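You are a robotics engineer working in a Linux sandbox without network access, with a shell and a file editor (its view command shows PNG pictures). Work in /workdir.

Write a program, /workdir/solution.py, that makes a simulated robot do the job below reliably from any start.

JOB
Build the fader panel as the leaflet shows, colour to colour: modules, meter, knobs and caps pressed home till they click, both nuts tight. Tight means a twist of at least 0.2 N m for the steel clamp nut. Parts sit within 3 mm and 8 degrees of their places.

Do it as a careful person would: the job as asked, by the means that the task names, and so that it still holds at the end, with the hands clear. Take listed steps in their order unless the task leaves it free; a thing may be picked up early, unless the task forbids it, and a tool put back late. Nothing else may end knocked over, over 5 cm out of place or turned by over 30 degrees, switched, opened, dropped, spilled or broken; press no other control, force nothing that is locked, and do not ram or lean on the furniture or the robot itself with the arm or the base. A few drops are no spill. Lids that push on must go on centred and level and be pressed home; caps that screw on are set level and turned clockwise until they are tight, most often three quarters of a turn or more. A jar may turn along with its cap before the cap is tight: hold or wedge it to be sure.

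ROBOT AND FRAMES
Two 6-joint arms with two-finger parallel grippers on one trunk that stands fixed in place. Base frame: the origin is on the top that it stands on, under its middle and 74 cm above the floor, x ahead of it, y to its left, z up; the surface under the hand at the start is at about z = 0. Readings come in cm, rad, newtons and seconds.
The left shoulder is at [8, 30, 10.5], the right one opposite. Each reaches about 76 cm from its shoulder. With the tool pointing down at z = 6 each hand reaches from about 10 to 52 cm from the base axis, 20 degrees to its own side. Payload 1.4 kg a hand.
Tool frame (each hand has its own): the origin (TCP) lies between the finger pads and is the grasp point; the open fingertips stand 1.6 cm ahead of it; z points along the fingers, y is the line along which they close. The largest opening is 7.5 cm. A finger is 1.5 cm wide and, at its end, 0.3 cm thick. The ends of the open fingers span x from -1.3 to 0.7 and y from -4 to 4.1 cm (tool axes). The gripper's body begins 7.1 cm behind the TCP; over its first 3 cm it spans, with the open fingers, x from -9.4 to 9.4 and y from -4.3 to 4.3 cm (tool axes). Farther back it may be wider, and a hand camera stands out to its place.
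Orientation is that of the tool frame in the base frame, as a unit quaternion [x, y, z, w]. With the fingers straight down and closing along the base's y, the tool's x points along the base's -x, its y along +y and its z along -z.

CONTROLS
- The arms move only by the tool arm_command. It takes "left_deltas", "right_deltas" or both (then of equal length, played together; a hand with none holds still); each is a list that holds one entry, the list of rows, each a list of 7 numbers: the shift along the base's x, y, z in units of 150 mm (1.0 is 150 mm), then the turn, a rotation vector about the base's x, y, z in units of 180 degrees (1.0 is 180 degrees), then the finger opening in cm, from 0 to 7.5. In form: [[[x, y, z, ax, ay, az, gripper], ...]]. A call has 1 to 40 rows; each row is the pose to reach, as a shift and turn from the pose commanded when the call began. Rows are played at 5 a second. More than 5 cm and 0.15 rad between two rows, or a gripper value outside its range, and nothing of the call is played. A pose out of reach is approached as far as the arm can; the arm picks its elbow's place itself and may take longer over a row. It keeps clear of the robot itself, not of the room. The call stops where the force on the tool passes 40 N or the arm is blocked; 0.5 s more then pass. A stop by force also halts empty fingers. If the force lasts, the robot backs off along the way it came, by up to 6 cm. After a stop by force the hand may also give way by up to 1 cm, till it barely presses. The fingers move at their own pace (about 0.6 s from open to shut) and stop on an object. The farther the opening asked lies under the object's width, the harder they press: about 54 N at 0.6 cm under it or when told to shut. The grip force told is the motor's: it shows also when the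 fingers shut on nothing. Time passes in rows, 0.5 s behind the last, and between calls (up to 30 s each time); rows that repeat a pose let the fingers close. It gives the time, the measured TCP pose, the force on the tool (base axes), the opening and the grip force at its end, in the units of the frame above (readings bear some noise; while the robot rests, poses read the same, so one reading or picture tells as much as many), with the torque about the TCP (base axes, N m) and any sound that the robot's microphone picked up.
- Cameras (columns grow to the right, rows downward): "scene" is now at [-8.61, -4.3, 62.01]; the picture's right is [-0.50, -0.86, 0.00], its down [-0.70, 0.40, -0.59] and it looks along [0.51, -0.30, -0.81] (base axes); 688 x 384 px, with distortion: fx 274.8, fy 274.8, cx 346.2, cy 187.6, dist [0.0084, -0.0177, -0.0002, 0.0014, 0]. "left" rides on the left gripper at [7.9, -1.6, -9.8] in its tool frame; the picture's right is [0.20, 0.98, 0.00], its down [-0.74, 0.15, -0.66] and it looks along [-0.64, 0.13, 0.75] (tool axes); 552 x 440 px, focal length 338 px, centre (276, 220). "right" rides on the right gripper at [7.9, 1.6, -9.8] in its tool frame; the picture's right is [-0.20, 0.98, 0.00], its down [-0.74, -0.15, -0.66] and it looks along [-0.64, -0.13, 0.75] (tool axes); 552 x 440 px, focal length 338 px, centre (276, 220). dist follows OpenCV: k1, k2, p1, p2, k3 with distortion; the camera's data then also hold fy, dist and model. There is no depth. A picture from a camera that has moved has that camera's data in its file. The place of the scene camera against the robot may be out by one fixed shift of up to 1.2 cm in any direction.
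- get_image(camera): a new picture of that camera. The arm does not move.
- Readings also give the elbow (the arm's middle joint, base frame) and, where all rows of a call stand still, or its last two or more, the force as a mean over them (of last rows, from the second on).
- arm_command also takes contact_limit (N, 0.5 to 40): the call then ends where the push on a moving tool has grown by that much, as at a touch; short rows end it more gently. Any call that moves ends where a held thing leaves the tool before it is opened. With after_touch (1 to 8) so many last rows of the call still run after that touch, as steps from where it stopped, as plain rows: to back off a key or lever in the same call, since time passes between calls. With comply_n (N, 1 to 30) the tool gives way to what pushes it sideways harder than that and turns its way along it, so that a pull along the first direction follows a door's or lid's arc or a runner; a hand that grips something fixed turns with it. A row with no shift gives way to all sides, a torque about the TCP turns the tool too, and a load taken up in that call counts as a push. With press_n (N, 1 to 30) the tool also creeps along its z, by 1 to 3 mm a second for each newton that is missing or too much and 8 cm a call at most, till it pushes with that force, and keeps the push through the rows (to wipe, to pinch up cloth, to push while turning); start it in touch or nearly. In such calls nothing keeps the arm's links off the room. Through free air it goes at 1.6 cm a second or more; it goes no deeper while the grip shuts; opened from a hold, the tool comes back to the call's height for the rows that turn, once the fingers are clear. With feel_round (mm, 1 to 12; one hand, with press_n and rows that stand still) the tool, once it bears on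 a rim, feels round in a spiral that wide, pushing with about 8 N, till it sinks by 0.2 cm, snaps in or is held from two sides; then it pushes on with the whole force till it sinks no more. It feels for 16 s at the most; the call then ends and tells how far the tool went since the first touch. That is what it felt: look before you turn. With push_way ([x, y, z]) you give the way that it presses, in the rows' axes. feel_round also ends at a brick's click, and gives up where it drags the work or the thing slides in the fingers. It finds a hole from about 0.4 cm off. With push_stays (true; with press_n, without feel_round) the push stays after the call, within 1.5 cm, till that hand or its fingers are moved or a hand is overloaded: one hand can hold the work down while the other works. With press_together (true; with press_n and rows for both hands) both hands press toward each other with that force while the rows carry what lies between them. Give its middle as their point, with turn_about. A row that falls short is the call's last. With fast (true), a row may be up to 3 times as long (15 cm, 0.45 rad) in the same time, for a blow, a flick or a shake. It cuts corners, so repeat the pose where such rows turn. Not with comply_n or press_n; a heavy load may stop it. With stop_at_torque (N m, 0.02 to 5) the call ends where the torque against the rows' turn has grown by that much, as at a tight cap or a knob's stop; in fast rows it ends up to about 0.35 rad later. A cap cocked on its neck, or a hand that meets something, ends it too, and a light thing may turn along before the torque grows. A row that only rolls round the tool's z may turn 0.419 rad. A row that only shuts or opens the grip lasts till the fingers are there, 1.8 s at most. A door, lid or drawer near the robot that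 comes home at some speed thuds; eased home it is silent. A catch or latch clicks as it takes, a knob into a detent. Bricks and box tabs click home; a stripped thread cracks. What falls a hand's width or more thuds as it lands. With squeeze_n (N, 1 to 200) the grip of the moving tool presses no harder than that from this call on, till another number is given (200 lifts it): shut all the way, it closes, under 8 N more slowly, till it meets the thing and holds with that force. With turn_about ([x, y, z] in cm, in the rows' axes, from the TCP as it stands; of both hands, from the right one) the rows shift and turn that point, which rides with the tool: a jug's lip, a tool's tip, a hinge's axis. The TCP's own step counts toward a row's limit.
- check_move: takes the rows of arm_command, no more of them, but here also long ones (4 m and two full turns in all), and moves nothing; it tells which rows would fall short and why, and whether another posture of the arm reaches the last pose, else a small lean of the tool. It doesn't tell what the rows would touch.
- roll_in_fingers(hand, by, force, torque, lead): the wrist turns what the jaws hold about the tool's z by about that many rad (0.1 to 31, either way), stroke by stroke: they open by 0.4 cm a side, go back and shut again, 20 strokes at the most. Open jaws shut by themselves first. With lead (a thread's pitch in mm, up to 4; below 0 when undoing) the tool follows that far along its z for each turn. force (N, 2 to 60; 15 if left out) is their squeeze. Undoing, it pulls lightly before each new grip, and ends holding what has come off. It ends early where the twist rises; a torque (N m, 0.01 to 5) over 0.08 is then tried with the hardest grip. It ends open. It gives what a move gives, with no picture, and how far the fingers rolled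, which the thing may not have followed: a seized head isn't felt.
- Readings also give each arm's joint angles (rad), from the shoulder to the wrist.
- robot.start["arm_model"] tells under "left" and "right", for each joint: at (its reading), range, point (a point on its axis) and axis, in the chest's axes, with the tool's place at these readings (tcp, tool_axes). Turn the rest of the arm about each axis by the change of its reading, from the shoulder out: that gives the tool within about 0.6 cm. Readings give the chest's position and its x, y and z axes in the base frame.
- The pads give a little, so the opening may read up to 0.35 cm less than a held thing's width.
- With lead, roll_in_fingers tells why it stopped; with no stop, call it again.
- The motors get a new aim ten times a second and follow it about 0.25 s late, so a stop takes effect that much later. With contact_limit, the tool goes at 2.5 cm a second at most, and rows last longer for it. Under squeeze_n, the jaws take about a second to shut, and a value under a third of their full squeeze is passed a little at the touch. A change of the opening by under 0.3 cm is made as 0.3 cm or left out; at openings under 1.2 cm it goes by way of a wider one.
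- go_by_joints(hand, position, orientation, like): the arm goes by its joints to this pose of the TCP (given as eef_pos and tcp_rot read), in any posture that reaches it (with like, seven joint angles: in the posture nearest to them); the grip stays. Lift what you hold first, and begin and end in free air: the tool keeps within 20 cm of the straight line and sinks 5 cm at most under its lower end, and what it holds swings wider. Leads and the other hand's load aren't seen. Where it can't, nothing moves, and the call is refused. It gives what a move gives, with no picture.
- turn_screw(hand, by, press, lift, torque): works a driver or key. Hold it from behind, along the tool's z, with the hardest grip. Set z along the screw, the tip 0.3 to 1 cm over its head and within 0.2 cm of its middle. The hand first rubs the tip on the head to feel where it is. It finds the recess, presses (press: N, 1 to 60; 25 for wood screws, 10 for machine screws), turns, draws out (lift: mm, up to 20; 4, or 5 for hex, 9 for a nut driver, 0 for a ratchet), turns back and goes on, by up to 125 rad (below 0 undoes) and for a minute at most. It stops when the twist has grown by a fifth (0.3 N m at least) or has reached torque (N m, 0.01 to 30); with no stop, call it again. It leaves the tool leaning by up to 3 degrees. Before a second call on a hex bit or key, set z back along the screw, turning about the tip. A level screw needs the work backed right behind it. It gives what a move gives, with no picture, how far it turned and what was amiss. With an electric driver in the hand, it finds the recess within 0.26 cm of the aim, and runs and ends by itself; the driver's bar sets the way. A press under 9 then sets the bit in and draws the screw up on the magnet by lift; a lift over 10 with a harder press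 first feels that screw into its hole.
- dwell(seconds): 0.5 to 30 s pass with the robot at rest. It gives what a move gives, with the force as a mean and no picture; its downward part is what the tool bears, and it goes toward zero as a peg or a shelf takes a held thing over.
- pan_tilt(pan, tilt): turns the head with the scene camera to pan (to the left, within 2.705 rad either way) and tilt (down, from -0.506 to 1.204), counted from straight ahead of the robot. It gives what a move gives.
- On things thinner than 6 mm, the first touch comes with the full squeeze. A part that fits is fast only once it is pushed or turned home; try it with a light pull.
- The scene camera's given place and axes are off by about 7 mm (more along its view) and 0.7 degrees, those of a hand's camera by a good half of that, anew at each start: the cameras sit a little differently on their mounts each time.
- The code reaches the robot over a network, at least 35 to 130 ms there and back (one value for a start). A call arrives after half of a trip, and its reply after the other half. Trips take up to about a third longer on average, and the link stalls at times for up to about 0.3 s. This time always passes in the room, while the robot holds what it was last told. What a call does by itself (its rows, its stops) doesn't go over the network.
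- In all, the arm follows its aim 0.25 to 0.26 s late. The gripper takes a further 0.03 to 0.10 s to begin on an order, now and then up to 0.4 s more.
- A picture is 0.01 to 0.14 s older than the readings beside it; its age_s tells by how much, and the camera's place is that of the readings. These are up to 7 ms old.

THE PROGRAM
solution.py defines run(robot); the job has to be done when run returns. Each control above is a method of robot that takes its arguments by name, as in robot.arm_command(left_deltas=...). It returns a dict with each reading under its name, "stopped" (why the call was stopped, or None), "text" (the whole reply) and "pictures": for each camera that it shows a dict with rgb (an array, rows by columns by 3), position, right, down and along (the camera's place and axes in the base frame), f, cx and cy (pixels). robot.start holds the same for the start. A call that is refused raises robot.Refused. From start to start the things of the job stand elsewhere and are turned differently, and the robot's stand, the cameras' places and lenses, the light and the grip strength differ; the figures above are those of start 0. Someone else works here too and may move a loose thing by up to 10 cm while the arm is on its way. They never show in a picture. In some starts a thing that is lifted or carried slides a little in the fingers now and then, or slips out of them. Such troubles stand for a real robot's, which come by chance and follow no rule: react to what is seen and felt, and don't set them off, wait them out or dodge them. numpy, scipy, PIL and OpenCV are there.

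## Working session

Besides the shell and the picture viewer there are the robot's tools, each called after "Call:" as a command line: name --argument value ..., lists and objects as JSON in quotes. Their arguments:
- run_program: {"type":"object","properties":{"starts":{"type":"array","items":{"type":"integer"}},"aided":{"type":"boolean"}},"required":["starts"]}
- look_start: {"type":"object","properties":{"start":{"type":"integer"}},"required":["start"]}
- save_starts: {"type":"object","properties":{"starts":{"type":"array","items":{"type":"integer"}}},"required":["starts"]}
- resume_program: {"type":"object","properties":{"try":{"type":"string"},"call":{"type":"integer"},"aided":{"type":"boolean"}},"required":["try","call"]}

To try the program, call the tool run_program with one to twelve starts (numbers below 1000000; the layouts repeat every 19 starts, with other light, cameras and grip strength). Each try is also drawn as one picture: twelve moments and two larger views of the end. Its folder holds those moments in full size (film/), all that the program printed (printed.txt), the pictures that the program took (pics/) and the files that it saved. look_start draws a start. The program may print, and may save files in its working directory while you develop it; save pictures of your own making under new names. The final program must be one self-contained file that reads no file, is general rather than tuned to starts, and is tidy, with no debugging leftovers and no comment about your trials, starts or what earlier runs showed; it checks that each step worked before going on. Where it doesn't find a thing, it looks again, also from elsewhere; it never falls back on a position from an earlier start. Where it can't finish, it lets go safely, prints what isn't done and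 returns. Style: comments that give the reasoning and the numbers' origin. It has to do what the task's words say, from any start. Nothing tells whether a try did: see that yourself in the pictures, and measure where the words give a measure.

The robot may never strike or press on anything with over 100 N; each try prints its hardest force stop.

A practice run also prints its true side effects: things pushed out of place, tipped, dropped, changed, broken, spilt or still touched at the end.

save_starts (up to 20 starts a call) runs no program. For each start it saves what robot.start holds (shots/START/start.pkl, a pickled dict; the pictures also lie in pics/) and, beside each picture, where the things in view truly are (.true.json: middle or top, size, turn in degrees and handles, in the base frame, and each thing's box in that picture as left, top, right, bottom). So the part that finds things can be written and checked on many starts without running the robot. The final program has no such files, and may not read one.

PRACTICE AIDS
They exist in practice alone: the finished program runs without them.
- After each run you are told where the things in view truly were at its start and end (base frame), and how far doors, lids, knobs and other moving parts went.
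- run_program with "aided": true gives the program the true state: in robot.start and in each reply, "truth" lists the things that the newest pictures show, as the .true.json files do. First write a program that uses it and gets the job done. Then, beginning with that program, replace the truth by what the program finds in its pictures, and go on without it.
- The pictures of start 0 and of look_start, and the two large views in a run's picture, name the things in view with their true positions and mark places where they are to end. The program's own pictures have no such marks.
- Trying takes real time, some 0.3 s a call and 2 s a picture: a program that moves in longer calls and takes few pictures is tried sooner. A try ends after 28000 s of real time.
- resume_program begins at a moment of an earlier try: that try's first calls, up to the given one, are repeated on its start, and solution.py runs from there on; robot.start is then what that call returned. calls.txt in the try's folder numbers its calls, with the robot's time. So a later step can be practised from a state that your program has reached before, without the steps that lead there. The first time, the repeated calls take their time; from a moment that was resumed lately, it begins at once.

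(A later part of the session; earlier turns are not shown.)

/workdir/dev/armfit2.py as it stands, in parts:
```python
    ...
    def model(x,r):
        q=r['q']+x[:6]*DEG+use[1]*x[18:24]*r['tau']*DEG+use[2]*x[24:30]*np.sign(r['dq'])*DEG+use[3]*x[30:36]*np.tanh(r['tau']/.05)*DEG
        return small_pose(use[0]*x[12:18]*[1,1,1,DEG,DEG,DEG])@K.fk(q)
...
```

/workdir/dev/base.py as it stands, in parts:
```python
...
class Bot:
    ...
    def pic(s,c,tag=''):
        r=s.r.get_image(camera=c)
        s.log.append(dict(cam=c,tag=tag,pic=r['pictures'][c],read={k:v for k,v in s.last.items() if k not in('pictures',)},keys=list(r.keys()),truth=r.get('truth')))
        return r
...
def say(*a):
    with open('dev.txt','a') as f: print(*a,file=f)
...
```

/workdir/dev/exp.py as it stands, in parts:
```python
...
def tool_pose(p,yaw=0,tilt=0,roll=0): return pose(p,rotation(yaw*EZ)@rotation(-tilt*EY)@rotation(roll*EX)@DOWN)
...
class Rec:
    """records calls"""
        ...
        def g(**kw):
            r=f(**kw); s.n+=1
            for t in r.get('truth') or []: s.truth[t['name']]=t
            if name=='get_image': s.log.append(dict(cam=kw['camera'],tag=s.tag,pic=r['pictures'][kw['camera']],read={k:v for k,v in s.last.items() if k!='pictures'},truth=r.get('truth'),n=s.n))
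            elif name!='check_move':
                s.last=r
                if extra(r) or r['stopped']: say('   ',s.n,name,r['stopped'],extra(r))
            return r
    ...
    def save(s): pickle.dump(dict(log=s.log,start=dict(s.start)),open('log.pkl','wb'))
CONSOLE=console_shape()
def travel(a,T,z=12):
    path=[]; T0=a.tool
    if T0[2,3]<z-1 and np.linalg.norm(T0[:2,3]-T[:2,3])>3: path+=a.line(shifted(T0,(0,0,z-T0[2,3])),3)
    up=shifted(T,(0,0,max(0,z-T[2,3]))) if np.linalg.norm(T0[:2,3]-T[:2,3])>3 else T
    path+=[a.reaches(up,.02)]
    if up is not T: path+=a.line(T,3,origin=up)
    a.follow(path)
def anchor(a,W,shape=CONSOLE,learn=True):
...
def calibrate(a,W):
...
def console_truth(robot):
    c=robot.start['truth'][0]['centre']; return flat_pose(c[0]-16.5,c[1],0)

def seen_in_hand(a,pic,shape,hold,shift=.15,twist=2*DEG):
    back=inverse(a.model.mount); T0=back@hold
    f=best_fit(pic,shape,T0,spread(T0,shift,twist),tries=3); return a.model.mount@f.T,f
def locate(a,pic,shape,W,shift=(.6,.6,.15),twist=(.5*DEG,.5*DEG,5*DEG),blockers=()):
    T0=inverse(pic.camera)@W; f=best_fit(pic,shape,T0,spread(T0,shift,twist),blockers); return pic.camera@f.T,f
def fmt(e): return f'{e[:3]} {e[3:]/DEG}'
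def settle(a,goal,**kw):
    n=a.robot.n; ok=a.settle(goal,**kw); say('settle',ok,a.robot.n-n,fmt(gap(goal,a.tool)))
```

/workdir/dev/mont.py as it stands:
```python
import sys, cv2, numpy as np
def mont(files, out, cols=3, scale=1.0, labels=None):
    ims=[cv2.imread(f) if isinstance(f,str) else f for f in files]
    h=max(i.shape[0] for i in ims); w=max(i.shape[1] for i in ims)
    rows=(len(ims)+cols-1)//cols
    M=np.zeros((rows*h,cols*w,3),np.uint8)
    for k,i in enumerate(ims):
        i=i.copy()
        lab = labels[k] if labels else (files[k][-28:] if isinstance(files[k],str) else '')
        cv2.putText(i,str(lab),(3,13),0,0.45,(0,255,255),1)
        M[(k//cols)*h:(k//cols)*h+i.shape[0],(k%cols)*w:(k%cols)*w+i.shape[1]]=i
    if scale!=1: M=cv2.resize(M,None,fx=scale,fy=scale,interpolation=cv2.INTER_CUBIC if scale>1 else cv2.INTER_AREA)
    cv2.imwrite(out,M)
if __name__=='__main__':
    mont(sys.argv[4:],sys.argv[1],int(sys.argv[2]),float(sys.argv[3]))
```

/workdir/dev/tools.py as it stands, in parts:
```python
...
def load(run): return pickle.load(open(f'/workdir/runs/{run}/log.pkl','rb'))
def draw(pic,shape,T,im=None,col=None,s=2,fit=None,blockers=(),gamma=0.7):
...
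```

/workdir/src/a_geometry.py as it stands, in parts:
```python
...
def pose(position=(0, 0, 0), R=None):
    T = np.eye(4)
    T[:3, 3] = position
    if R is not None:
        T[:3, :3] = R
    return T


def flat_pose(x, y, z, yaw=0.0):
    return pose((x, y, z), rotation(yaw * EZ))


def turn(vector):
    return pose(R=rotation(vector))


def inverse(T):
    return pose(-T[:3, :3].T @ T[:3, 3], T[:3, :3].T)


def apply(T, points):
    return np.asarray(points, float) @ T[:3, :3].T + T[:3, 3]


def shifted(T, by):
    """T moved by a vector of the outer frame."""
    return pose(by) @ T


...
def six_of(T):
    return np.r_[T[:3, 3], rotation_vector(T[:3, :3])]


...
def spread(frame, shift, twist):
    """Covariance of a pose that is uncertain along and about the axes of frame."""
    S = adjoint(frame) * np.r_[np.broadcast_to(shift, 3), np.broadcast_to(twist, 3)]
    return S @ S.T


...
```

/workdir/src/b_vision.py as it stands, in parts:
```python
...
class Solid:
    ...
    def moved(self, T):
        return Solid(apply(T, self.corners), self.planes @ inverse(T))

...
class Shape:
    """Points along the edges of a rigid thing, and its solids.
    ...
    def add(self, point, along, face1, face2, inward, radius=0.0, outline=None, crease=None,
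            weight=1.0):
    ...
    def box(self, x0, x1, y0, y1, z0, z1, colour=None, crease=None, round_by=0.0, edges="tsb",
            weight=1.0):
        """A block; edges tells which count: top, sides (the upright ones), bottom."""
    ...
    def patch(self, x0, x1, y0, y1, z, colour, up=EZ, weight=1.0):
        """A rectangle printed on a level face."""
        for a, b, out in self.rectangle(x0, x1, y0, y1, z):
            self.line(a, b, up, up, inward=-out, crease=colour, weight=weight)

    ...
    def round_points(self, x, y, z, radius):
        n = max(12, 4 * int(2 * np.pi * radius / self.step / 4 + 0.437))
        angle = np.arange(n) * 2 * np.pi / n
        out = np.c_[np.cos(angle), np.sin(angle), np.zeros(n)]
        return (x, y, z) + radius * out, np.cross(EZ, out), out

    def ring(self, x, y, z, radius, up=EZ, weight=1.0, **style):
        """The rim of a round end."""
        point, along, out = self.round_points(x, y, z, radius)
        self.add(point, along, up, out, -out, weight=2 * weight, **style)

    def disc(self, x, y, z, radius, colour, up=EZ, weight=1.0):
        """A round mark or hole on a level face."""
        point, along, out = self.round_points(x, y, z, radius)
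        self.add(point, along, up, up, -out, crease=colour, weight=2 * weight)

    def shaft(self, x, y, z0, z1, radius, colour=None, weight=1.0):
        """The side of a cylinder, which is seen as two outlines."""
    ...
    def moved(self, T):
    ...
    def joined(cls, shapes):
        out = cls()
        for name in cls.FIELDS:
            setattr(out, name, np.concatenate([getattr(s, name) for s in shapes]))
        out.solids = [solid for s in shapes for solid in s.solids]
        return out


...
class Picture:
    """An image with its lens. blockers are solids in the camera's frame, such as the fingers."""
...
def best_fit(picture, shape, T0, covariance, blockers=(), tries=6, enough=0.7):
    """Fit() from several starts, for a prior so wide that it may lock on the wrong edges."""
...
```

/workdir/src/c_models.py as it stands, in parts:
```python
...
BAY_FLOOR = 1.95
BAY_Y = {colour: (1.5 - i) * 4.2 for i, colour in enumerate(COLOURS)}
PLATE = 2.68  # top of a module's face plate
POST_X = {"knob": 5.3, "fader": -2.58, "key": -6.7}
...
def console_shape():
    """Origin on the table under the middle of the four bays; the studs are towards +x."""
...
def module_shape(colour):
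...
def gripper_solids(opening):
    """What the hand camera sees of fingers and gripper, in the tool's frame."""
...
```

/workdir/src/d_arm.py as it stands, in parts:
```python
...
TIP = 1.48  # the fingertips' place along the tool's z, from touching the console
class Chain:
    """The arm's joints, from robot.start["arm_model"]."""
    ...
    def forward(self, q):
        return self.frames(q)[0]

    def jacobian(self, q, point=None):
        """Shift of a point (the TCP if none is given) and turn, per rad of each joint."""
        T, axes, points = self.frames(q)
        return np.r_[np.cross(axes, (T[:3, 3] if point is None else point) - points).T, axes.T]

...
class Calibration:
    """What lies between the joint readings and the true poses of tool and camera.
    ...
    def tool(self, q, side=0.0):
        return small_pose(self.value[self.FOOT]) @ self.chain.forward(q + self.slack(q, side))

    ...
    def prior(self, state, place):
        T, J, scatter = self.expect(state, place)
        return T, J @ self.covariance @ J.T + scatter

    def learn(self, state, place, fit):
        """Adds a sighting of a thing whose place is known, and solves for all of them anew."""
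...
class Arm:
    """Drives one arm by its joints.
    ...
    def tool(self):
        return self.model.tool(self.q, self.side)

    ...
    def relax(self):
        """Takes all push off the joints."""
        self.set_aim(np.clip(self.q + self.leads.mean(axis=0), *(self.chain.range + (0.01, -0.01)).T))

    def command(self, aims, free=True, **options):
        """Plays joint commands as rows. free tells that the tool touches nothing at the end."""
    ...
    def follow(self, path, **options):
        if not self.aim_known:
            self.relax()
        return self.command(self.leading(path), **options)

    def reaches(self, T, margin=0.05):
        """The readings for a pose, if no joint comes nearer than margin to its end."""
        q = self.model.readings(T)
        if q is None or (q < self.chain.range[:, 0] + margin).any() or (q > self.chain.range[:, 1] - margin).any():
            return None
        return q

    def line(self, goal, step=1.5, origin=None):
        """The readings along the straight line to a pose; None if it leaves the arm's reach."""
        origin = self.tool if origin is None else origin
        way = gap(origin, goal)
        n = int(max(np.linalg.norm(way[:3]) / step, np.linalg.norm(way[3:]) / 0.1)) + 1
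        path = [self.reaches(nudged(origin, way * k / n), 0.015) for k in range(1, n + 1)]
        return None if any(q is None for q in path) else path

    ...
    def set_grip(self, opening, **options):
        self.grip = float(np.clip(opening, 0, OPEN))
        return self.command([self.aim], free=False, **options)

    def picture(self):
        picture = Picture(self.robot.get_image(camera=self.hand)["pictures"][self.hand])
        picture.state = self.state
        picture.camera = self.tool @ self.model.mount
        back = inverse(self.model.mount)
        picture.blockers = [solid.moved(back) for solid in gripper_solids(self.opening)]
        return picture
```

View /workdir/view/a.png

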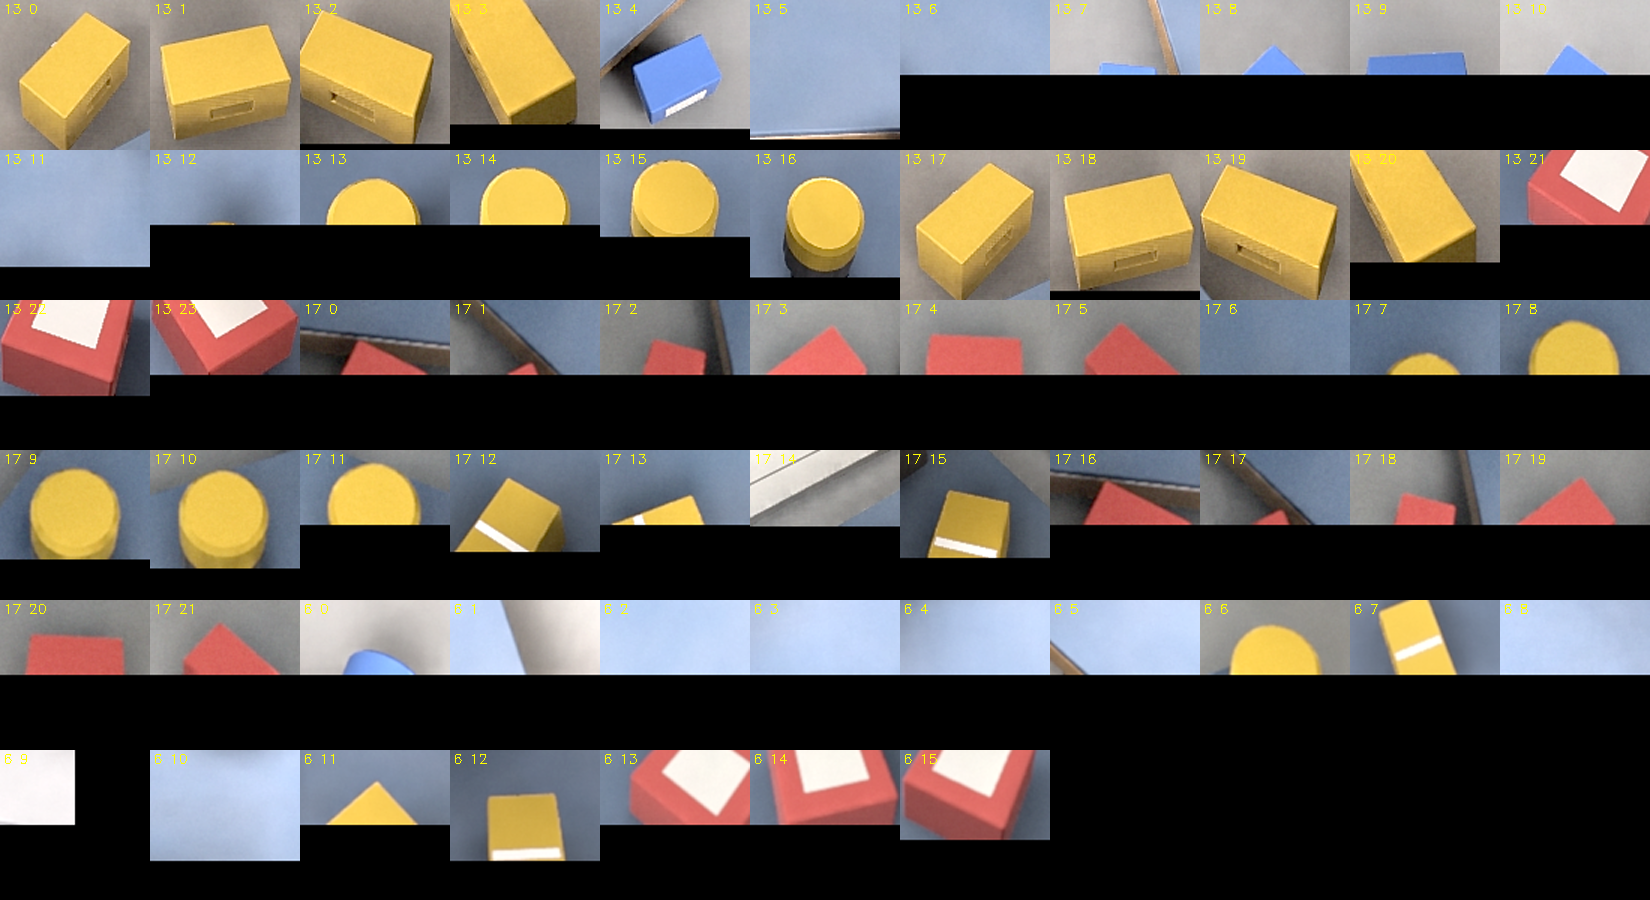

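```bash
cd /workdir; cat >> src/c_models.py <<'EOF'


def knob_shape(colour):
    s = Shape(0.15)
    s.shaft(0, 0, 1.0, 1.6, 0.8, colour)
    s.shaft(0, 0, 0, 1.0, 0.8, "dark", weight=0.5)
    s.ring(0, 0, 1.7, 0.7, outline=colour)
    s.ring(0, 0, 0, 0.8, up=-EZ, outline="dark", weight=0.5)
    point, along, out = s.round_points(0, 0, 1.0, 0.8)
    s.add(point, along, out, out, EZ, crease=colour)
    return s


def fader_shape(colour):
    s = Shape(0.15)
    s.box(-1.2, 1.2, -0.7, 0.7, 0, 1.3, colour=colour, round_by=0.05)
    s.patch(-0.13, 0.13, -0.62, 0.62, 1.3, "light")
    return s


def key_shape(colour):
    s = Shape(0.15)
    s.box(-0.95, 0.95, -0.95, 0.95, 0, 1.1, colour=colour, round_by=0.05)
    s.patch(-0.55, 0.55, -0.55, 0.55, 1.1, "light")
    return s


def nut_shape():
    s = Shape(0.2)
    s.shaft(0, 0, 0, 1.3, 1.3)
    s.ring(0, 0, 1.3, 1.3)
    s.ring(0, 0, 0, 1.3, up=-EZ)
    s.disc(0, 0, 1.3, 0.3, None, weight=0.5)
    return s
EOF
cat >> dev/exp.py <<'EOF'
def resumed(R,run):
    old=pickle.load(open(f'/workdir/runs/{run}/log.pkl','rb'))['start']; R.start={**old,**{k:v for k,v in R.start.items() if k not in('truth','pictures')}}
STEPS=[]
_cmd=Arm.command
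def _logged(self,aims,free=True,**o):
    q0=self.q.copy(); a0=self.aim.copy(); k=self.aim_known; r=_cmd(self,aims,free,**o); STEPS.append(dict(hand=self.hand,q0=q0,a0=a0,aims=np.array(aims),q=self.q.copy(),free=free,known=k and self.aim_known,leads=self.leads.copy(),F=self.force,o=o)); return r
Arm.command=_logged
_save=Rec.save
def _s(s): _save(s); pickle.dump(STEPS,open('steps.pkl','wb'))
Rec.save=_s
def push(a,f,point):
    """aim that makes the tool push with force f (N, world) at a world point"""
    J=a.chain.jacobian(a.q,apply(a.chain.forward(a.q)@inverse(a.tool),point))[:3]
    return a.q+J.T@np.asarray(f,float)/100/a.STIFFNESS
EOF
cat > solution.py <<'EOF'
import sys; sys.path[:0]=['/workdir/dev','/workdir/src']
from exp import *
def run(robot):
    R=Rec(robot); resumed(R,'010_start0')
    try: body(R)
    finally: R.save()
def body(R):
    W=console_truth(R); a=Arm(R,'right')
    scene=Shape.joined([CONSOLE]+[module_shape(c).moved(pose((0,BAY_Y[c],BAY_FLOOR))) for c in ('red','yellow')])
    import exp; exp.anchor.__defaults__=(scene,True)
    a.relax(); a.follow(a.line(shifted(a.tool,(0,0,4)))); calibrate(a,W)
    jobs=[('knob','red',knob_shape,(16.8,-53.8,0,0),'red',.8,1.6,None),('fader','blue',fader_shape,(46.7,-39.7,1,44+90),'yellow',.45,1.4,2),('fader','green',fader_shape,(40.3,-52.6,1,116+90),'red',.45,1.4,2),('key','yellow',key_shape,(49.9,-54.8,1,-16),'yellow',.35,1.9,4)]
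    for kind,colour,mk,(x,y,z,yaw),bay,tipz,width,sym in jobs:
        S=mk(colour); P=flat_pose(x,y,z,yaw*DEG); seat=pose((POST_X[kind],BAY_Y[bay],BAY_FLOOR+PLATE)); best=None
        for tilt in (0,.2,.35,.5):
          for k in range(sym or 12):
            P2=P@turn(EZ*k*2*np.pi/(sym or 12)); G=tool_pose((0,0,tipz+TIP),0,tilt)
            for k2 in range(sym or 12):
              s2=seat@turn(EZ*k2*2*np.pi/(sym or 12))
              for yg in ((0,) if kind=='fader' else (0,)):
                q1,q2=a.reaches(P2@G,.08),a.reaches(W@s2@G,.08)
                if q1 is not None and q2 is not None:
                    c=abs(q1[5])+abs(q2[5])+10*tilt
                    if best is None or c<best[0]: best=(c,P2,G,s2,tilt)
        if best is None: say('no grasp',kind); continue
        _,P,G,seat,tilt=best; say('====',kind,colour,'tilt',tilt)
        ax=(P@G@a.model.mount)[:3,2]
        a.grip=width+1.8; travel(a,shifted(P@G,-ax*9)); R.tag=f'view {kind} {colour}'
        P,f=locate(a,a.picture(),S,P,(.4,.4,.15)); say('view',f.support,six_of(P))
        a.follow(a.line(shifted(P@G,-ax*2+EZ))); P,f=locate(a,a.picture(),S,P,(.15,.15,.1),(.5*DEG,.5*DEG,2*DEG)); say('view2',f.support,six_of(P))
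        a.follow(a.line(shifted(P@G,EZ),.7)+a.line(P@G,.5,origin=shifted(P@G,EZ))); settle(a,P@G,shift=.15,twist=1.5*DEG)
        hold=inverse(a.tool)@P; a.picture()
        r=a.set_grip(0); say('grip',a.opening,r['right_gripper_force'],a.force); R.tag=f'held {kind} {colour}'
        hold,f=seen_in_hand(a,a.picture(),S,hold); say('hold',f.support,fmt(gap(inverse(G),hold)))
        a.follow(a.line(shifted(a.tool,(0,0,6))))
        hold,f=seen_in_hand(a,a.picture(),S,hold); say('hold',f.support,fmt(gap(inverse(G),hold)),a.force)
        L=dict(W=W,hold=hold)
        def look(tag):
            R.tag=f'held {kind} {colour} {tag}'; pic=a.picture(); _,f=seen_in_hand(a,pic,S,hold,.1,1.5*DEG); L['hold']=_
            T0=inverse(pic.camera)@L['W']; g=best_fit(pic,scene,T0,spread(inverse(a.model.mount),.2,.5*DEG),[s.moved(f.T) for s in S.solids]); L['W']=pic.camera@g.T
            L['rel']=gap(seat,inverse(g.T)@f.T)
            say(f'{tag:8s} {f.support:.2f} {g.support:.2f} rel',fmt(L['rel']),'hold',fmt(gap(inverse(G),L['hold'])),'F',a.force)
        goal=lambda z:L['W']@shifted(seat,(0,0,z))@inverse(L['hold'])
        travel(a,goal(2.6),11); say('miss',fmt(gap(goal(2.6),a.tool))); look('hover')
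        a.follow(a.line(goal(1.35),.5))
        for k in range(3):
            settle(a,goal(1.35),shift=(.06,.06,.15),twist=2*DEG,point=L['hold'][:3,3],tries=4); look('near')
            if np.hypot(*L['rel'][:2])<.07: break
        a.follow(a.line(goal(.2),.3),free=False); look('down')
        for F in (5,10,16,24):
            r=a.command([a.aim]*10,free=False,press_n=F,push_way=[0,0,-1]); look(f'press{F}')
            if 'heard' in r['text']: break
        a.relax(); look('relax'); a.set_grip(width+1.2); look('open')
        a.follow(a.line(shifted(a.tool,(0,0,4)))); R.tag=f'placed {kind} {colour}'; a.follow(a.line(shifted(a.tool,-3*(a.tool@a.model.mount)[:3,2]-3*a.tool[:3,0]*-1))); a.picture()
    pickle.dump((a.model.value,a.model.covariance,a.model.sightings,a.leads),open('arm.pkl','wb'))
EOF
```

```text
(no output)
```

Call:
resume_program --try "010_start0" --call 83 --aided true

```text
start 0: the program crashed; ended at 220 s after 147 calls; force stops 0; side effects: none; picture: runs/011_start0/film.png
truly, at the start (base frame, cm): module clamp bar middle [46.5, -13.5, 2.3], turned -90.0 degrees; red channel module middle [29.5, -36.5, 3.1], turned -90.0 degrees; red gain knob middle [16.8, -53.8, 0.8], turned 94.0 degrees; red fader cap middle [11.9, 7.9, 0.7], turned -85.0 degrees; red square keycap middle [41.9, 7.6, 1.6], turned -147.0 degrees; yellow channel module middle [29.5, -44.5, 3.1], turned -90.0 degrees; yellow gain knob middle [44.8, 24.9, 0.9], turned 49.0 degrees; yellow fader cap middle [44.4, -56.1, 1.7], turned 49.0 degrees; yellow square keycap middle [49.9, -54.8, 1.6], turned -16.0 degrees; blue channel module middle [29.5, 11.5, 3.1], turned -90.0 degrees; blue fader cap middle [46.7, -39.7, 1.7], turned 44.0 degrees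; blue square keycap middle [45.6, 19.5, 1.6], turned 130.0 degrees; green channel module middle [29.5, 3.5, 3.1], turned -90.0 degrees; green gain knob middle [47.0, 12.1, 1.9], turned -18.0 degrees; green fader cap middle [40.3, -52.6, 1.7], turned 116.0 degrees; green square keycap middle [22.9, 20.4, 1.6], turned -57.0 degrees
truly, at the end (base frame, cm): module clamp bar middle [46.5, -13.5, 2.3], turned -90.0 degrees; red channel module middle [30.0, -7.2, 4.1], turned -90.0 degrees; red gain knob middle [34.3, -7.7, 5.5], turned -155.0 degrees; red fader cap middle [11.9, 7.9, 0.7], turned -85.0 degrees; red square keycap middle [41.9, 7.6, 1.6], turned -147.0 degrees; yellow channel module middle [30.0, -11.4, 4.1], turned -90.0 degrees; yellow gain knob middle [44.8, 24.9, 0.9], turned 49.0 degrees; blue channel module middle [29.5, 11.5, 3.1], turned -90.0 degrees; blue fader cap middle [26.9, -11.4, 5.9], turned 84.0 degrees; blue square keycap middle [45.6, 19.5, 1.6], turned 130.0 degrees; green channel module middle [29.5, 3.5, 3.1], turned -90.0 degrees; green gain knob middle [47.0, 12.1, 1.9], turned -18.0 degrees; green fader cap middle [26.9, -7.2, 5.9], turned 95.0 degrees; green square keycap middle [22.9, 20.4, 1.6], turned -57.0 degrees; steel clamp nut middle [49.2, 24.5, 0.9], turned -58.0 degrees; steel clamp nut middle [42.3, -38.4, 1.7], turned 104.0 degrees
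Traceback (most recent call last):
  File "solution.py", line 5, in run
    try: body(R)
         ~~~~^^^
  File "solution.py", line 28, in body
    a.grip=width+1.8; travel(a,shifted(P@G,-ax*9)); R.tag=f'view {kind} {colour}'
                      ~~~~~~^^^^^^^^^^^^^^^^^^^^^^
  File "/workdir/dev/exp.py", line 30, in travel
    if up is not T: path+=a.line(T,3,origin=up)
                    ^^^^^^^^^^^^^^^^^^^^^^^^^^^
TypeError: 'NoneType' object is not iterable
```

```bash
cd /workdir; ls runs | tail -2; d=runs/$(ls runs | tail -1); grep -vE "^(cal|fingers)" $d/dev.txt; tail -5 $d/printed.txt
```

```text
010_start2
011_start0
unreach 3
mount [ 0.2   0.06 -0.5 ] zero [ 0.78 -0.24  1.    3.45  2.34 -4.17] foot [ 1.83  0.39 -0.7 ]
==== knob red tilt 0
view 0.4515546289309046 [ 16.63 -53.78   0.01   0.    -0.    -1.05]
view2 0.4191181437127248 [ 16.63 -53.85   0.01   0.    -0.    -1.05]
settle False 6 [ 0.09 -0.19  0.48] [0.23 0.08 0.09]
grip 1.62 54.0 [0.04 1.93 8.75]
hold 0.23948316557812369 [-0.04  0.1   0.31] [0.17 1.13 0.09]
hold 0.17464336868802693 [0.   0.05 0.29] [-0.2   1.35  0.1 ] [ 0.6  0.8 -2.4]
miss [-0.31  0.53 -0.23] [-0.02  0.06  0.67]
hover    0.20 0.91 rel [-0.47  0.58  2.18] [0.26 0.07 0.97] hold [-0.    0.01  0.29] [-0.46  1.29  0.1 ] F [2.3 2.6 2. ]
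settle False 4 [-0.09 -0.06 -0.05] [-0.11  0.18  0.16]
near     0.21 0.89 rel [ 0.09 -0.35  1.38] [ 0.27  0.08 -0.24] hold [ 0.03 -0.03  0.29] [-0.89  1.12  0.11] F [-0.4  1.8 -1.4]
settle False 4 [ 0.07  0.   -0.01] [ 1.28  0.27 -0.73]
near     0.19 0.89 rel [0.03 0.08 1.36] [ 1.    0.42 -0.77] hold [ 0.03 -0.    0.29] [-0.73  1.37  0.11] F [1.1 1.4 1. ]
settle True 2 [-0.01 -0.07  0.  ] [ 0.84  0.62 -0.27]
near     0.18 0.90 rel [-0.06 -0.01  1.39] [ 0.45  0.58 -0.25] hold [0.01 0.03 0.29] [-0.37  1.47  0.11] F [-0.9 -0.7 -0.6]
down     0.18 0.92 rel [-0.28 -0.07 -0.12] [-1.13  0.26 -0.03] hold [-0.01  0.14  0.29] [0.42 1.65 0.1 ] F [-0.4 -0.7  3.9]
press5   0.19 0.92 rel [-0.26 -0.15 -0.12] [-0.49  0.39 -0.  ] hold [0.01 0.05 0.29] [-0.24  1.47  0.11] F [ 0.32 -0.25  5.93]
press10  0.17 0.91 rel [-0.22 -0.17 -0.14] [-0.18  0.42  0.02] hold [0.02 0.   0.29] [-0.58  1.38  0.11] F [ 2.09  1.44 10.16]
press16  0.22 0.92 rel [-0.15 -0.03 -0.23] [ 0.18 -0.77 -0.02] hold [0.   0.05 0.29] [-0.14  1.03  0.1 ] F [ 2.53  1.86 14.74]
press24  0.19 0.92 rel [-0.06  0.11 -0.2 ] [ 0.35 -1.34 -0.04] hold [-0.06  0.12  0.24] [0.16 1.81 0.11] F [ 1.53  1.01 20.56]
relax    0.16 0.93 rel [-0.04  0.09 -0.2 ] [ 0.29 -1.23 -0.01] hold [-0.07  0.09  0.25] [0.2  2.02 0.1 ] F [1.3 1.1 4.6]
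open     0.17 0.93 rel [ 0.03  0.05 -0.33] [ 1.66 -1.9  -0.01] hold [ 0.07 -0.01  0.32] [-0.61  1.1   0.12] F [1.36 0.95 1.73]
==== fader blue tilt 0
view 0.9136204554141624 [ 46.69 -39.48   1.12  -0.     0.    -0.76]
view2 0.8373868464196119 [ 46.71 -39.62   1.07   0.     0.    -0.79]
settle True 1 [ 0.06 -0.01  0.  ] [ 0.32 -0.29 -0.08]
grip 1.35 54.4 [ 2.9  -0.97 -0.21]
hold 0.7376984187723552 [-0.06  0.05 -0.01] [ 0.07 -1.69  0.23]
hold 0.7980899194231519 [-0.07  0.01  0.  ] [ 0.27 -2.28  0.48] [-4.8  1.  -1.6]
miss [-0.32 -0.11 -0.41] [-0.57  1.38  0.23]
hover    0.80 0.94 rel [-0.39 -0.04  2.14] [-0.64  1.48  0.68] hold [-0.07  0.02  0.  ] [ 0.36 -2.34  0.29] F [-0.6  0.7  0.8]
settle True 4 [-0.01 -0.01 -0.  ] [0.   0.13 0.03]
near     0.79 0.90 rel [ 0.05 -0.15  1.35] [-0.01 -0.1  -0.57] hold [-0.08  0.01  0.01] [ 0.33 -2.63  0.52] F [ 0.3 -0.1  0.1]
settle True 3 [-0.03 -0.02  0.02] [ 0.3   0.17 -0.99]
near     0.68 0.91 rel [-0.04  0.01  1.39] [ 0.44  0.71 -0.76] hold [-0.06  0.02 -0.01] [ 0.24 -2.09  0.38] F [ 0.6 -0.2 -0.2]
down     0.80 0.89 rel [-0.11 -0.14  0.86] [-0.02  0.5  -0.33] hold [-0.08  0.01  0.01] [ 0.28 -2.35  0.39] F [ 2.8 -0.2 11. ]
press5   0.80 0.91 rel [-0.11 -0.14  0.86] [-0.17  0.32 -0.11] hold [-0.08  0.01  0.01] [ 0.3  -2.42  0.43] F [ 1.93 -0.12  7.65]
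press10  0.80 0.91 rel [-0.12 -0.14  0.85] [-0.    0.17 -0.02] hold [-0.08  0.01  0.01] [ 0.26 -2.38  0.46] F [ 2.56  0.5  10.03]
press16  0.80 0.89 rel [-0.12 -0.13  0.84] [ 0.5  -0.47  0.22] hold [-0.08  0.01  0.01] [ 0.27 -2.34  0.44] F [ 2.02  0.19 14.92]
press24  0.80 0.90 rel [-0.13 -0.13  0.83] [ 0.95 -0.94  0.35] hold [-0.08  0.01  0.01] [ 0.24 -2.35  0.49] F [ 1.59 -1.1  22.06]
relax    0.80 0.90 rel [-0.13 -0.12  0.84] [ 1.03 -1.03  0.38] hold [-0.08  0.01  0.01] [ 0.23 -2.39  0.46] F [ 0.  -0.1  3.9]
open     0.40 0.90 rel [0.12 0.08 1.02] [ 0.06  0.07 -0.08] hold [-0.32  0.21 -0.18] [ 1.19 -1.29  0.95] F [ 0.49 -0.06  1.25]
==== fader green tilt 0
view 0.9157770265426395 [ 40.69 -52.29   0.98  -0.     0.     0.46]
view2 0.8085768855495677 [ 40.51 -52.52   0.89   0.     0.     0.43]
settle True 0 [-0.05  0.06 -0.03] [ 0.01 -0.01 -0.24]
grip 1.35 53.9 [ 0.89 -1.44  3.31]
hold 0.7971676395109515 [ 0.1  -0.06 -0.01] [-1.17  1.39 -0.26]
hold 0.7633681091656656 [ 0.03 -0.01  0.08] [-1.29  2.15 -0.29] [ 0.3 -0.8 -1.2]
miss [-0.24 -0.15 -0.33] [-0.43  0.69  0.61]
hover    0.63 0.83 rel [-0.42 -0.07  2.28] [-0.53  1.41  0.82] hold [ 0.1  -0.01  0.01] [-1.28  2.6  -0.29] F [0.3 0.1 2.5]
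settle True 3 [-0.02 -0.02  0.07] [ 0.2  -0.12  0.21]
near     0.61 0.82 rel [ 0.1  -0.16  1.4 ] [ 0.21 -0.55  0.07] hold [ 0.09 -0.01  0.01] [-1.37  2.34 -0.56] F [ 0.1 -0.4  0.2]
settle True 2 [-0.03  0.   -0.01] [ 0.61 -0.03 -0.21]
near     0.59 0.81 rel [ 0.09 -0.06  1.26] [ 0.51 -0.32 -0.24] hold [ 0.01 -0.05  0.01] [-1.47  2.05 -0.45] F [ 0.3  0.2 -0.3]
settle True 1 [-0.01 -0.04 -0.07] [ 0.77 -0.04  0.45]
near     0.58 0.82 rel [-0.09  0.03  1.27] [0.85 0.28 0.32] hold [ 0.08 -0.02  0.02] [-1.54  2.32 -0.31] F [ 0.8 -0.3  0.4]
down     0.76 0.79 rel [ 0.06 -0.04  0.45] [ 0.   -0.36 -0.09] hold [ 0.09 -0.02  0.  ] [-1.37  1.85 -0.33] F [ 1.  -1.5  5.7]
press5   0.75 0.79 rel [ 0.05 -0.03  0.46] [-0.07 -0.33 -0.21] hold [ 0.08 -0.02  0.  ] [-1.35  1.83 -0.4 ] F [ 0.2  -1.02  6.06]
press10  0.77 0.79 rel [ 0.03 -0.01  0.47] [-0.06 -0.08 -0.19] hold [ 0.11 -0.01 -0.01] [-1.34  2.13 -0.42] F [ 1.14 -0.1  10.27]
press16  0.75 0.79 rel [ 0.05 -0.    0.45] [ 0.45 -1.14 -0.23] hold [ 0.09 -0.02 -0.01] [-1.33  1.64 -0.36] F [ 1.37 -0.14 15.11]
press24  0.69 0.79 rel [0.04 0.01 0.46] [ 1.14 -2.19 -0.34] hold [ 0.09 -0.02 -0.02] [-1.35  1.26 -0.25] F [ 0.7  -1.11 21.93]
relax    0.62 0.79 rel [0.06 0.01 0.43] [ 1.08 -1.93 -0.04] hold [ 0.07 -0.02  0.01] [-1.25  1.54 -0.54] F [ 0.2 -1.2  2.5]
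open     0.37 0.77 rel [-0.09 -0.09  0.17] [ 1.61 -1.89 -1.56] hold [ 0.24 -0.12  0.24] [-1.71  1.67  0.94] F [0.61 0.   0.69]
==== key yellow tilt 0
                      ~~~~~~^^^^^^^^^^^^^^^^^^^^^^
  File "/workdir/dev/exp.py", line 30, in travel
    if up is not T: path+=a.line(T,3,origin=up)
                    ^^^^^^^^^^^^^^^^^^^^^^^^^^^
TypeError: 'NoneType' object is not iterable
```

```bash
cd /workdir; cat > dev/zoom.py <<'EOF'
import sys,pickle,cv2,numpy as np
sys.path.insert(0,'/workdir/dev')
from mont import mont
# zoom.py RUN i,j,k half scale cols [u v]
L=pickle.load(open(f'/workdir/runs/{sys.argv[1]}/log.pkl','rb'))['log']
if sys.argv[2]=='?': print([(i,l['tag']) for i,l in enumerate(L)]); sys.exit()
h=int(sys.argv[3]); s=float(sys.argv[4]); u,v=(int(sys.argv[6]),int(sys.argv[7])) if len(sys.argv)>6 else (276,215)
ims=[];lab=[]
for i in map(int,sys.argv[2].split(',')):
    im=cv2.copyMakeBorder(np.ascontiguousarray(L[i]['pic']['rgb'][...,::-1]),h,h,h,h,0)[v:v+2*h,u:u+2*h]
    im=np.clip((im/max(120,np.percentile(im,99)))**.7*255,0,255).astype(np.uint8)
    ims.append(cv2.resize(cv2.rotate(im,cv2.ROTATE_180),None,fx=s,fy=s,interpolation=cv2.INTER_CUBIC)); lab.append(f"{i} {L[i]['tag']}")
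mont(ims,'/workdir/view/a.png',int(sys.argv[5]),1,lab)
EOF
python3 dev/zoom.py 011_start0 ? | cut -c200-; python3 dev/zoom.py 011_start0 11,12,13,14,15,19,20,26,27,30,36,43 80 2.4 4
```

```text
held knob red'), (16, 'held knob red hover'), (17, 'held knob red near'), (18, 'held knob red near'), (19, 'held knob red near'), (20, 'held knob red down'), (21, 'held knob red press5'), (22, 'held knob red press10'), (23, 'held knob red press16'), (24, 'held knob red press24'), (25, 'held knob red relax'), (26, 'held knob red open'), (27, 'placed knob red'), (28, 'view fader blue'), (29, 'view fader blue'), (30, 'view fader blue'), (31, 'held fader blue'), (32, 'held fader blue'), (33, 'held fader blue hover'), (34, 'held fader blue near'), (35, 'held fader blue near'), (36, 'held fader blue down'), (37, 'held fader blue press5'), (38, 'held fader blue press10'), (39, 'held fader blue press16'), (40, 'held fader blue press24'), (41, 'held fader blue relax'), (42, 'held fader blue open'), (43, 'placed fader blue'), (44, 'view fader green'), (45, 'view fader green'), (46, 'view fader green'), (47, 'held fader green'), (48, 'held fader green'), (49, 'held fader green hover'), (50, 'held fader green near'), (51, 'held fader green near'), (52, 'held fader green near'), (53, 'held fader green down'), (54, 'held fader green press5'), (55, 'held fader green press10'), (56, 'held fader green press16'), (57, 'held fader green press24'), (58, 'held fader green relax'), (59, 'held fader green open'), (60, 'placed fader green')]
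```

View /workdir/view/a.png

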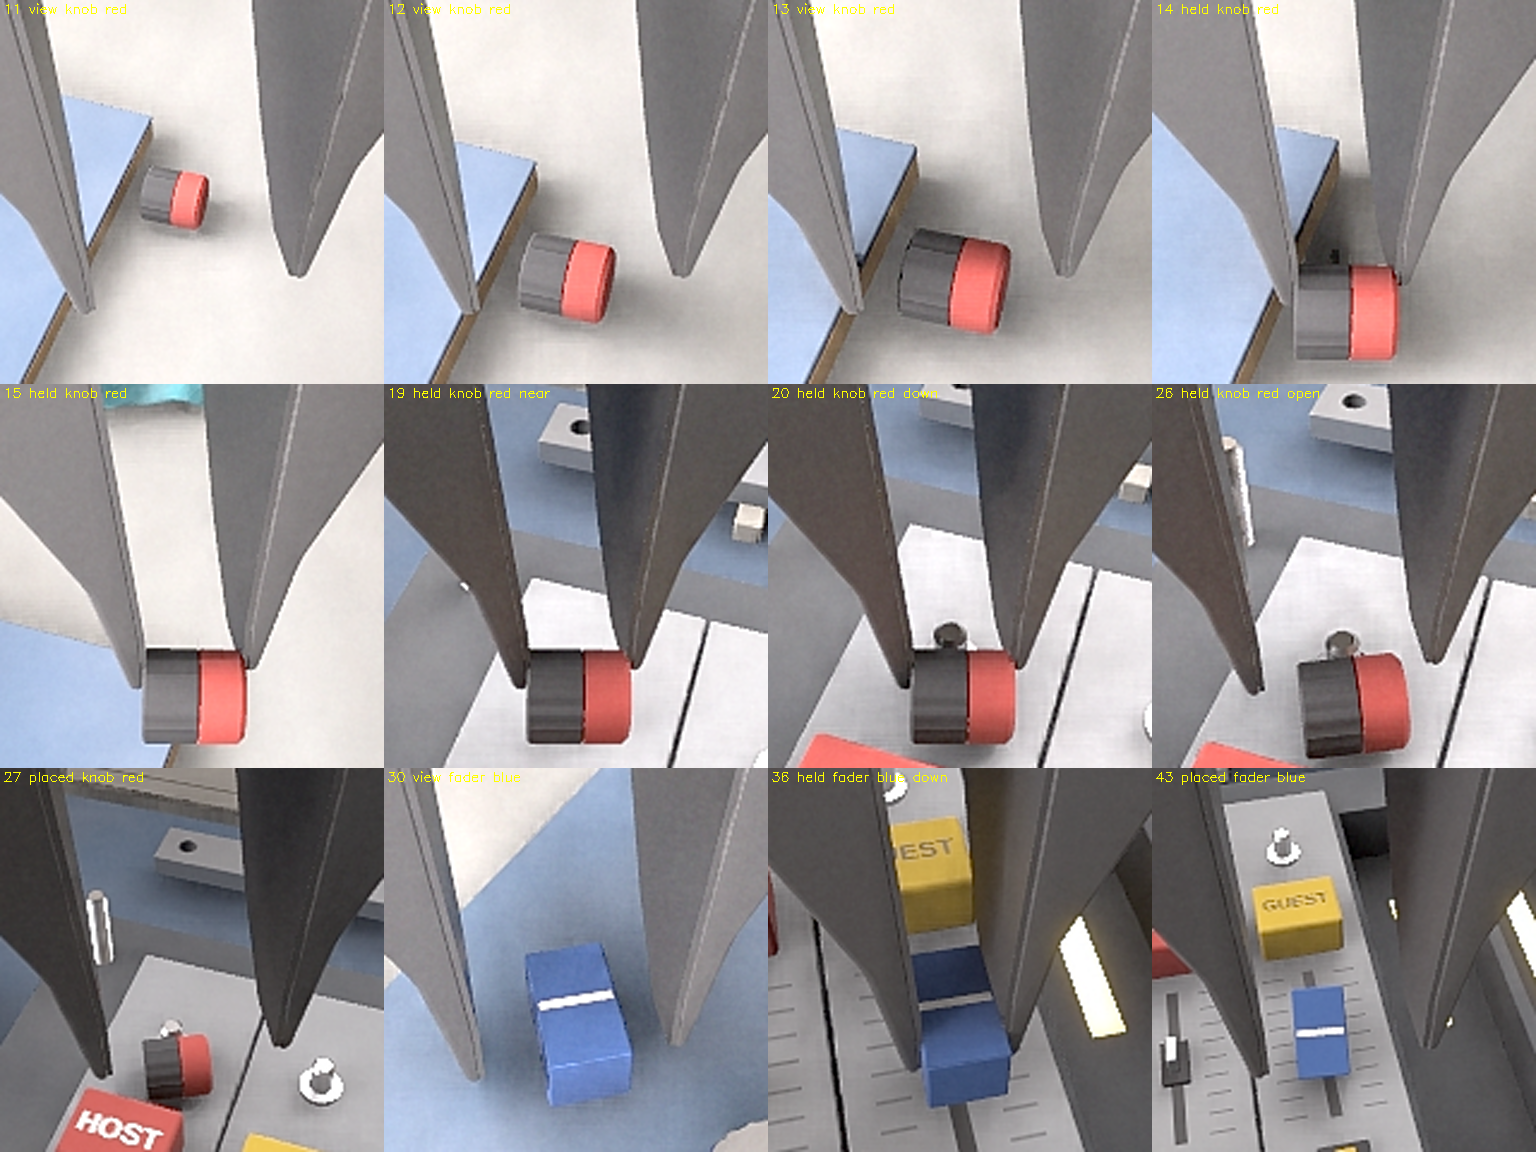

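```bash
cd /workdir/dev; cat > m1.py <<'EOF'
from tools import *
from d_arm import *
from mont import mont
D=load('011_start0'); L=D['log']; K=Chain(D['start'],'right'); C=Calibration(K,'right')
W=flat_pose(30,-13.5,0)
scene=Shape.joined([console_shape()]+[module_shape(c).moved(pose((0,BAY_Y[c],BAY_FLOOR))) for c in ('red','yellow')])
ims=[]
for i,l in enumerate(L):
    if not(i<11 or i in (43,60,42,59,58,41,53)): continue
    pic=Picture(l['pic']); q=np.array(l['read']['right_joint angles'])[K.MOVING]; pic.blockers=[s.moved(inverse(C.mount)) for s in gripper_solids(l['read']['right_opening'])]
    T0,cov=C.prior((q,0.),W); f=best_fit(pic,scene,T0,cov)
    if f.support>.6 and i<11: C.learn((q,0.),W,f)
    if i>10:
        col,bay=('blue','yellow') if i<44 else ('green','red')
        seat=pose((-2.58,BAY_Y[bay],BAY_FLOOR+PLATE)); T0=f.T@shifted(seat,(0,0,.5)); g=best_fit(pic,fader_shape(col),T0,spread(T0,(.4,.1,.3),3*DEG),enough=.85)
        e=gap(seat,inverse(f.T)@g.T); print(i,l['tag'],f.support,g.support,e[:3],e[3:]/DEG,[ (t['name'],t['centre'],t['tilt'],t['foot_top_z']) for t in l['truth'] if t['name']==col+' fader cap'])
        if i in (43,60): ims.append(cv2.rotate(draw(pic,fader_shape(col),g.T,im=draw(pic,scene,f.T,s=3),s=3),cv2.ROTATE_180)[350:1100,450:1200])
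mont(ims,'/workdir/view/a.png',2,1,'ab')
EOF
python3 m1.py
```

```text
41 held fader blue relax 0.8657507444564889 0.778610257542834 [-0.124 -0.117  0.827] [ 1.397 -1.046  0.825] [('blue fader cap', [27.2, -11.5, 6.3], 1, [5.6, 7.0])]
42 held fader blue open 0.8676497989306741 0.6900588316395418 [-0.624  0.028  0.493] [-0.34   1.777 -5.791] [('blue fader cap', [26.9, -11.4, 5.9], 34, [4.7, 7.1])]
43 placed fader blue 0.9042396019191229 0.7520317278094784 [-0.821  0.027  0.375] [-1.753 -0.289 -5.039] [('blue fader cap', [26.9, -11.4, 5.9], 34, [4.7, 7.1])]
53 held fader green down 0.7366274572762079 0.7776899630957551 [-0.096  0.023  0.644] [0.417 0.109 0.386] [('green fader cap', [27.2, -7.2, 6.3], 2, [5.6, 7.0])]
58 held fader green relax 0.7084931030489556 0.801252500555454 [-0.295  0.077  0.834] [-0.078  2.879 -1.123] [('green fader cap', [27.1, -7.1, 6.3], 3, [5.6, 7.0])]
59 held fader green open 0.7365195739200975 0.5423480044824465 [-0.802 -0.036  0.477] [-0.184 -1.966 -2.207] [('green fader cap', [26.9, -7.2, 5.9], 34, [4.7, 7.1])]
60 placed fader green 0.8499731814918788 0.4895032580048609 [-0.219 -0.093  0.228] [ 0.375  1.496 -0.459] [('green fader cap', [26.9, -7.2, 5.9], 34, [4.7, 7.1])]
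```

View /workdir/view/a.png

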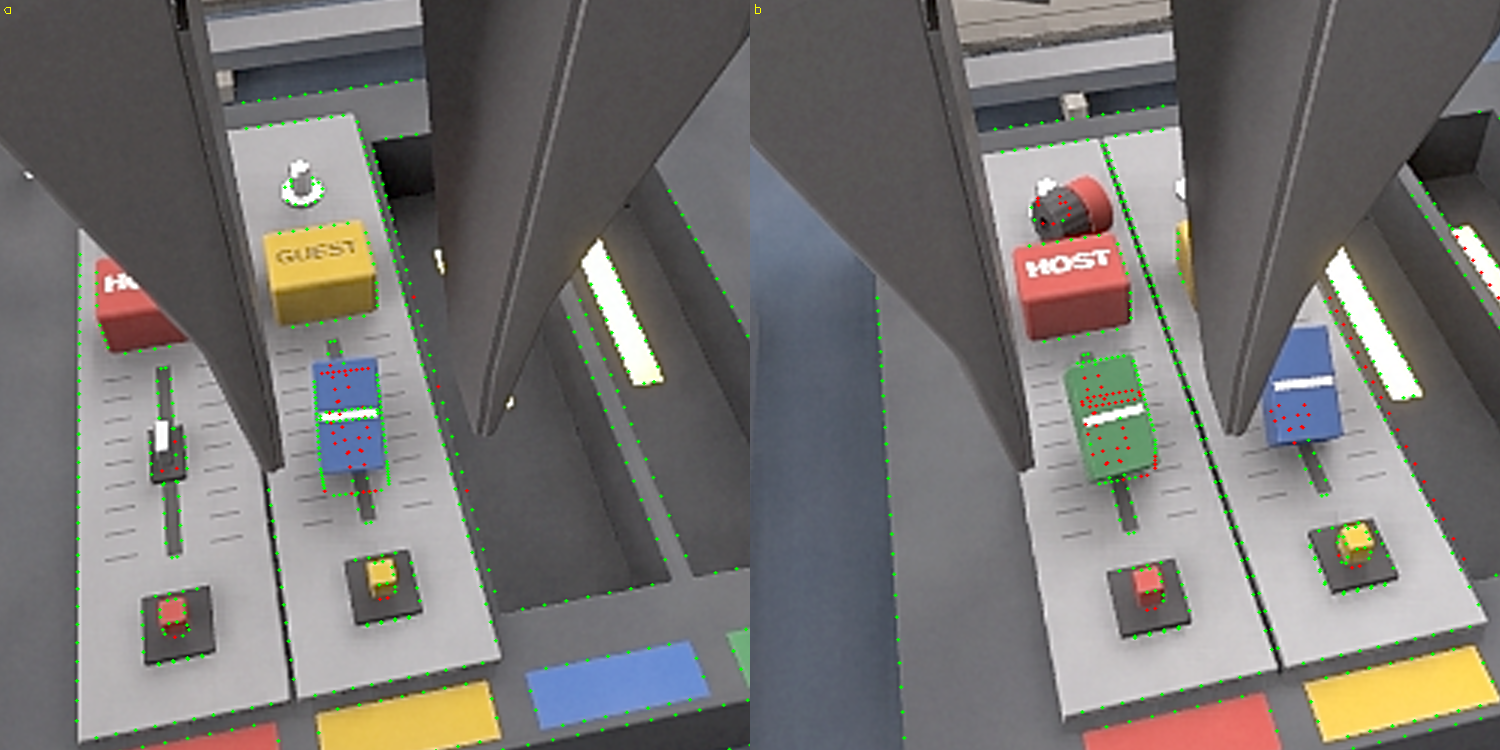

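```bash
cd /workdir
python3 - <<'EOF'
import json,glob,numpy as np
for s in range(19):
    T={}
    for f in glob.glob(f'shots/{s}/pics/*.true.json'):
        for t in json.load(open(f))['things']: T[t['name'],tuple(t['centre'])]=t
    yc=[t['centre'][1] for t in T.values() if 'bar' in t['name']][0]
    o=[]
    for t in T.values():
        x,y,z=t['centre']; r=min(np.hypot(x-6,y-30),np.hypot(x-6,y+30))
        if 'frame' in t['name'] or 'board' in t['name'] or 'bar' in t['name']: continue
        if t.get('tilt',0)>5 or r>47 or r<15 or np.hypot(x,y)<14 or x<6: o.append(f"{t['name'].split()[-1]}({x},{y},t{t.get('tilt')},r{r:.0f})")
    print(s,yc,len(T),' '.join(o))
EOF
python3 dev/mont.py view/a.png 2 1.1 shots/3/pics/000_scene.png shots/10/pics/000_scene.png shots/12/pics/000_scene.png shots/15/pics/000_scene.png
```

```text
0 -13.5 16 knob(16.8,-53.8,t90,r26) keycap(49.9,-54.8,t0,r50)
1 -13.5 16 cap(4.3,7.9,t0,r22) cap(49.9,-54.3,t0,r50) knob(16.4,-24.7,t0,r12)
2 -13.5 16 cap(11.5,4.8,t0,r26) keycap(7.0,6.9,t0,r23)
3 -23.5 16 cap(5.9,8.0,t0,r22) keycap(48.5,-0.2,t0,r52) keycap(44.5,-1.1,t0,r48) keycap(7.8,-8.6,t0,r21)
4 -8.5 16 knob(13.9,-23.8,t0,r10) keycap(51.4,15.1,t90,r48) keycap(16.8,7.3,t90,r25)
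5 -3.5 16 knob(14.9,-23.2,t0,r11) keycap(42.2,-47.7,t90,r40) knob(14.4,-19.4,t0,r14) cap(52.4,-45.6,t90,r49)
6 -13.5 16 cap(11.4,4.1,t0,r26) knob(16.8,-50.7,t90,r23) keycap(11.4,16.3,t0,r15)
7 -13.5 16 knob(50.3,7.1,t0,r50) knob(16.9,-33.8,t90,r12) cap(51.5,-48.8,t28,r49) keycap(45.8,24.5,t90,r40) cap(45.7,-56.4,t0,r48)
8 -3.5 16 cap(3.0,11.0,t0,r19)
9 -13.5 16 keycap(41.5,24.8,t90,r36) keycap(49.8,-54.5,t0,r50) knob(50.1,7.6,t0,r49) keycap(17.8,6.5,t33,r26)
10 -8.5 16 knob(12.2,-47.8,t90,r19) cap(-0.5,15.4,t0,r16) keycap(47.0,-49.2,t90,r45) knob(11.7,-17.7,t0,r14)
11 6.5 16 knob(20.0,-31.7,t0,r14) cap(17.1,31.0,t90,r11) knob(51.4,30.5,t86,r45)
12 -23.5 16 cap(5.7,-10.4,t0,r20) cap(41.9,-65.1,t0,r50) keycap(38.3,-65.8,t0,r48) cap(49.9,-54.3,t0,r50) knob(47.4,1.1,t0,r50) keycap(10.5,3.1,t0,r27)
13 -13.5 16 cap(9.4,15.9,t0,r15) cap(38.2,-58.3,t90,r43) keycap(51.5,-48.1,t36,r49) keycap(34.7,25.0,t90,r29) keycap(8.8,9.0,t0,r21)
14 -13.5 16 cap(7.3,10.9,t0,r19) keycap(46.6,-55.3,t0,r48) keycap(52.2,8.3,t90,r51) keycap(17.7,14.8,t30,r19)
15 -13.5 16 cap(12.3,17.2,t0,r14) cap(52.2,-51.5,t90,r51) cap(39.4,-57.3,t32,r43) cap(47.7,-53.8,t0,r48) keycap(17.5,6.9,t37,r26)
16 -13.5 16 knob(14.3,-24.4,t0,r10) cap(13.1,16.8,t0,r15) knob(48.0,2.1,t0,r50) cap(48.0,-52.7,t0,r48)
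17 -8.5 16 cap(7.9,18.0,t0,r12) keycap(38.4,30.0,t90,r32)
18 -13.5 16 keycap(52.0,19.0,t90,r47) keycap(6.2,12.2,t0,r18)
```

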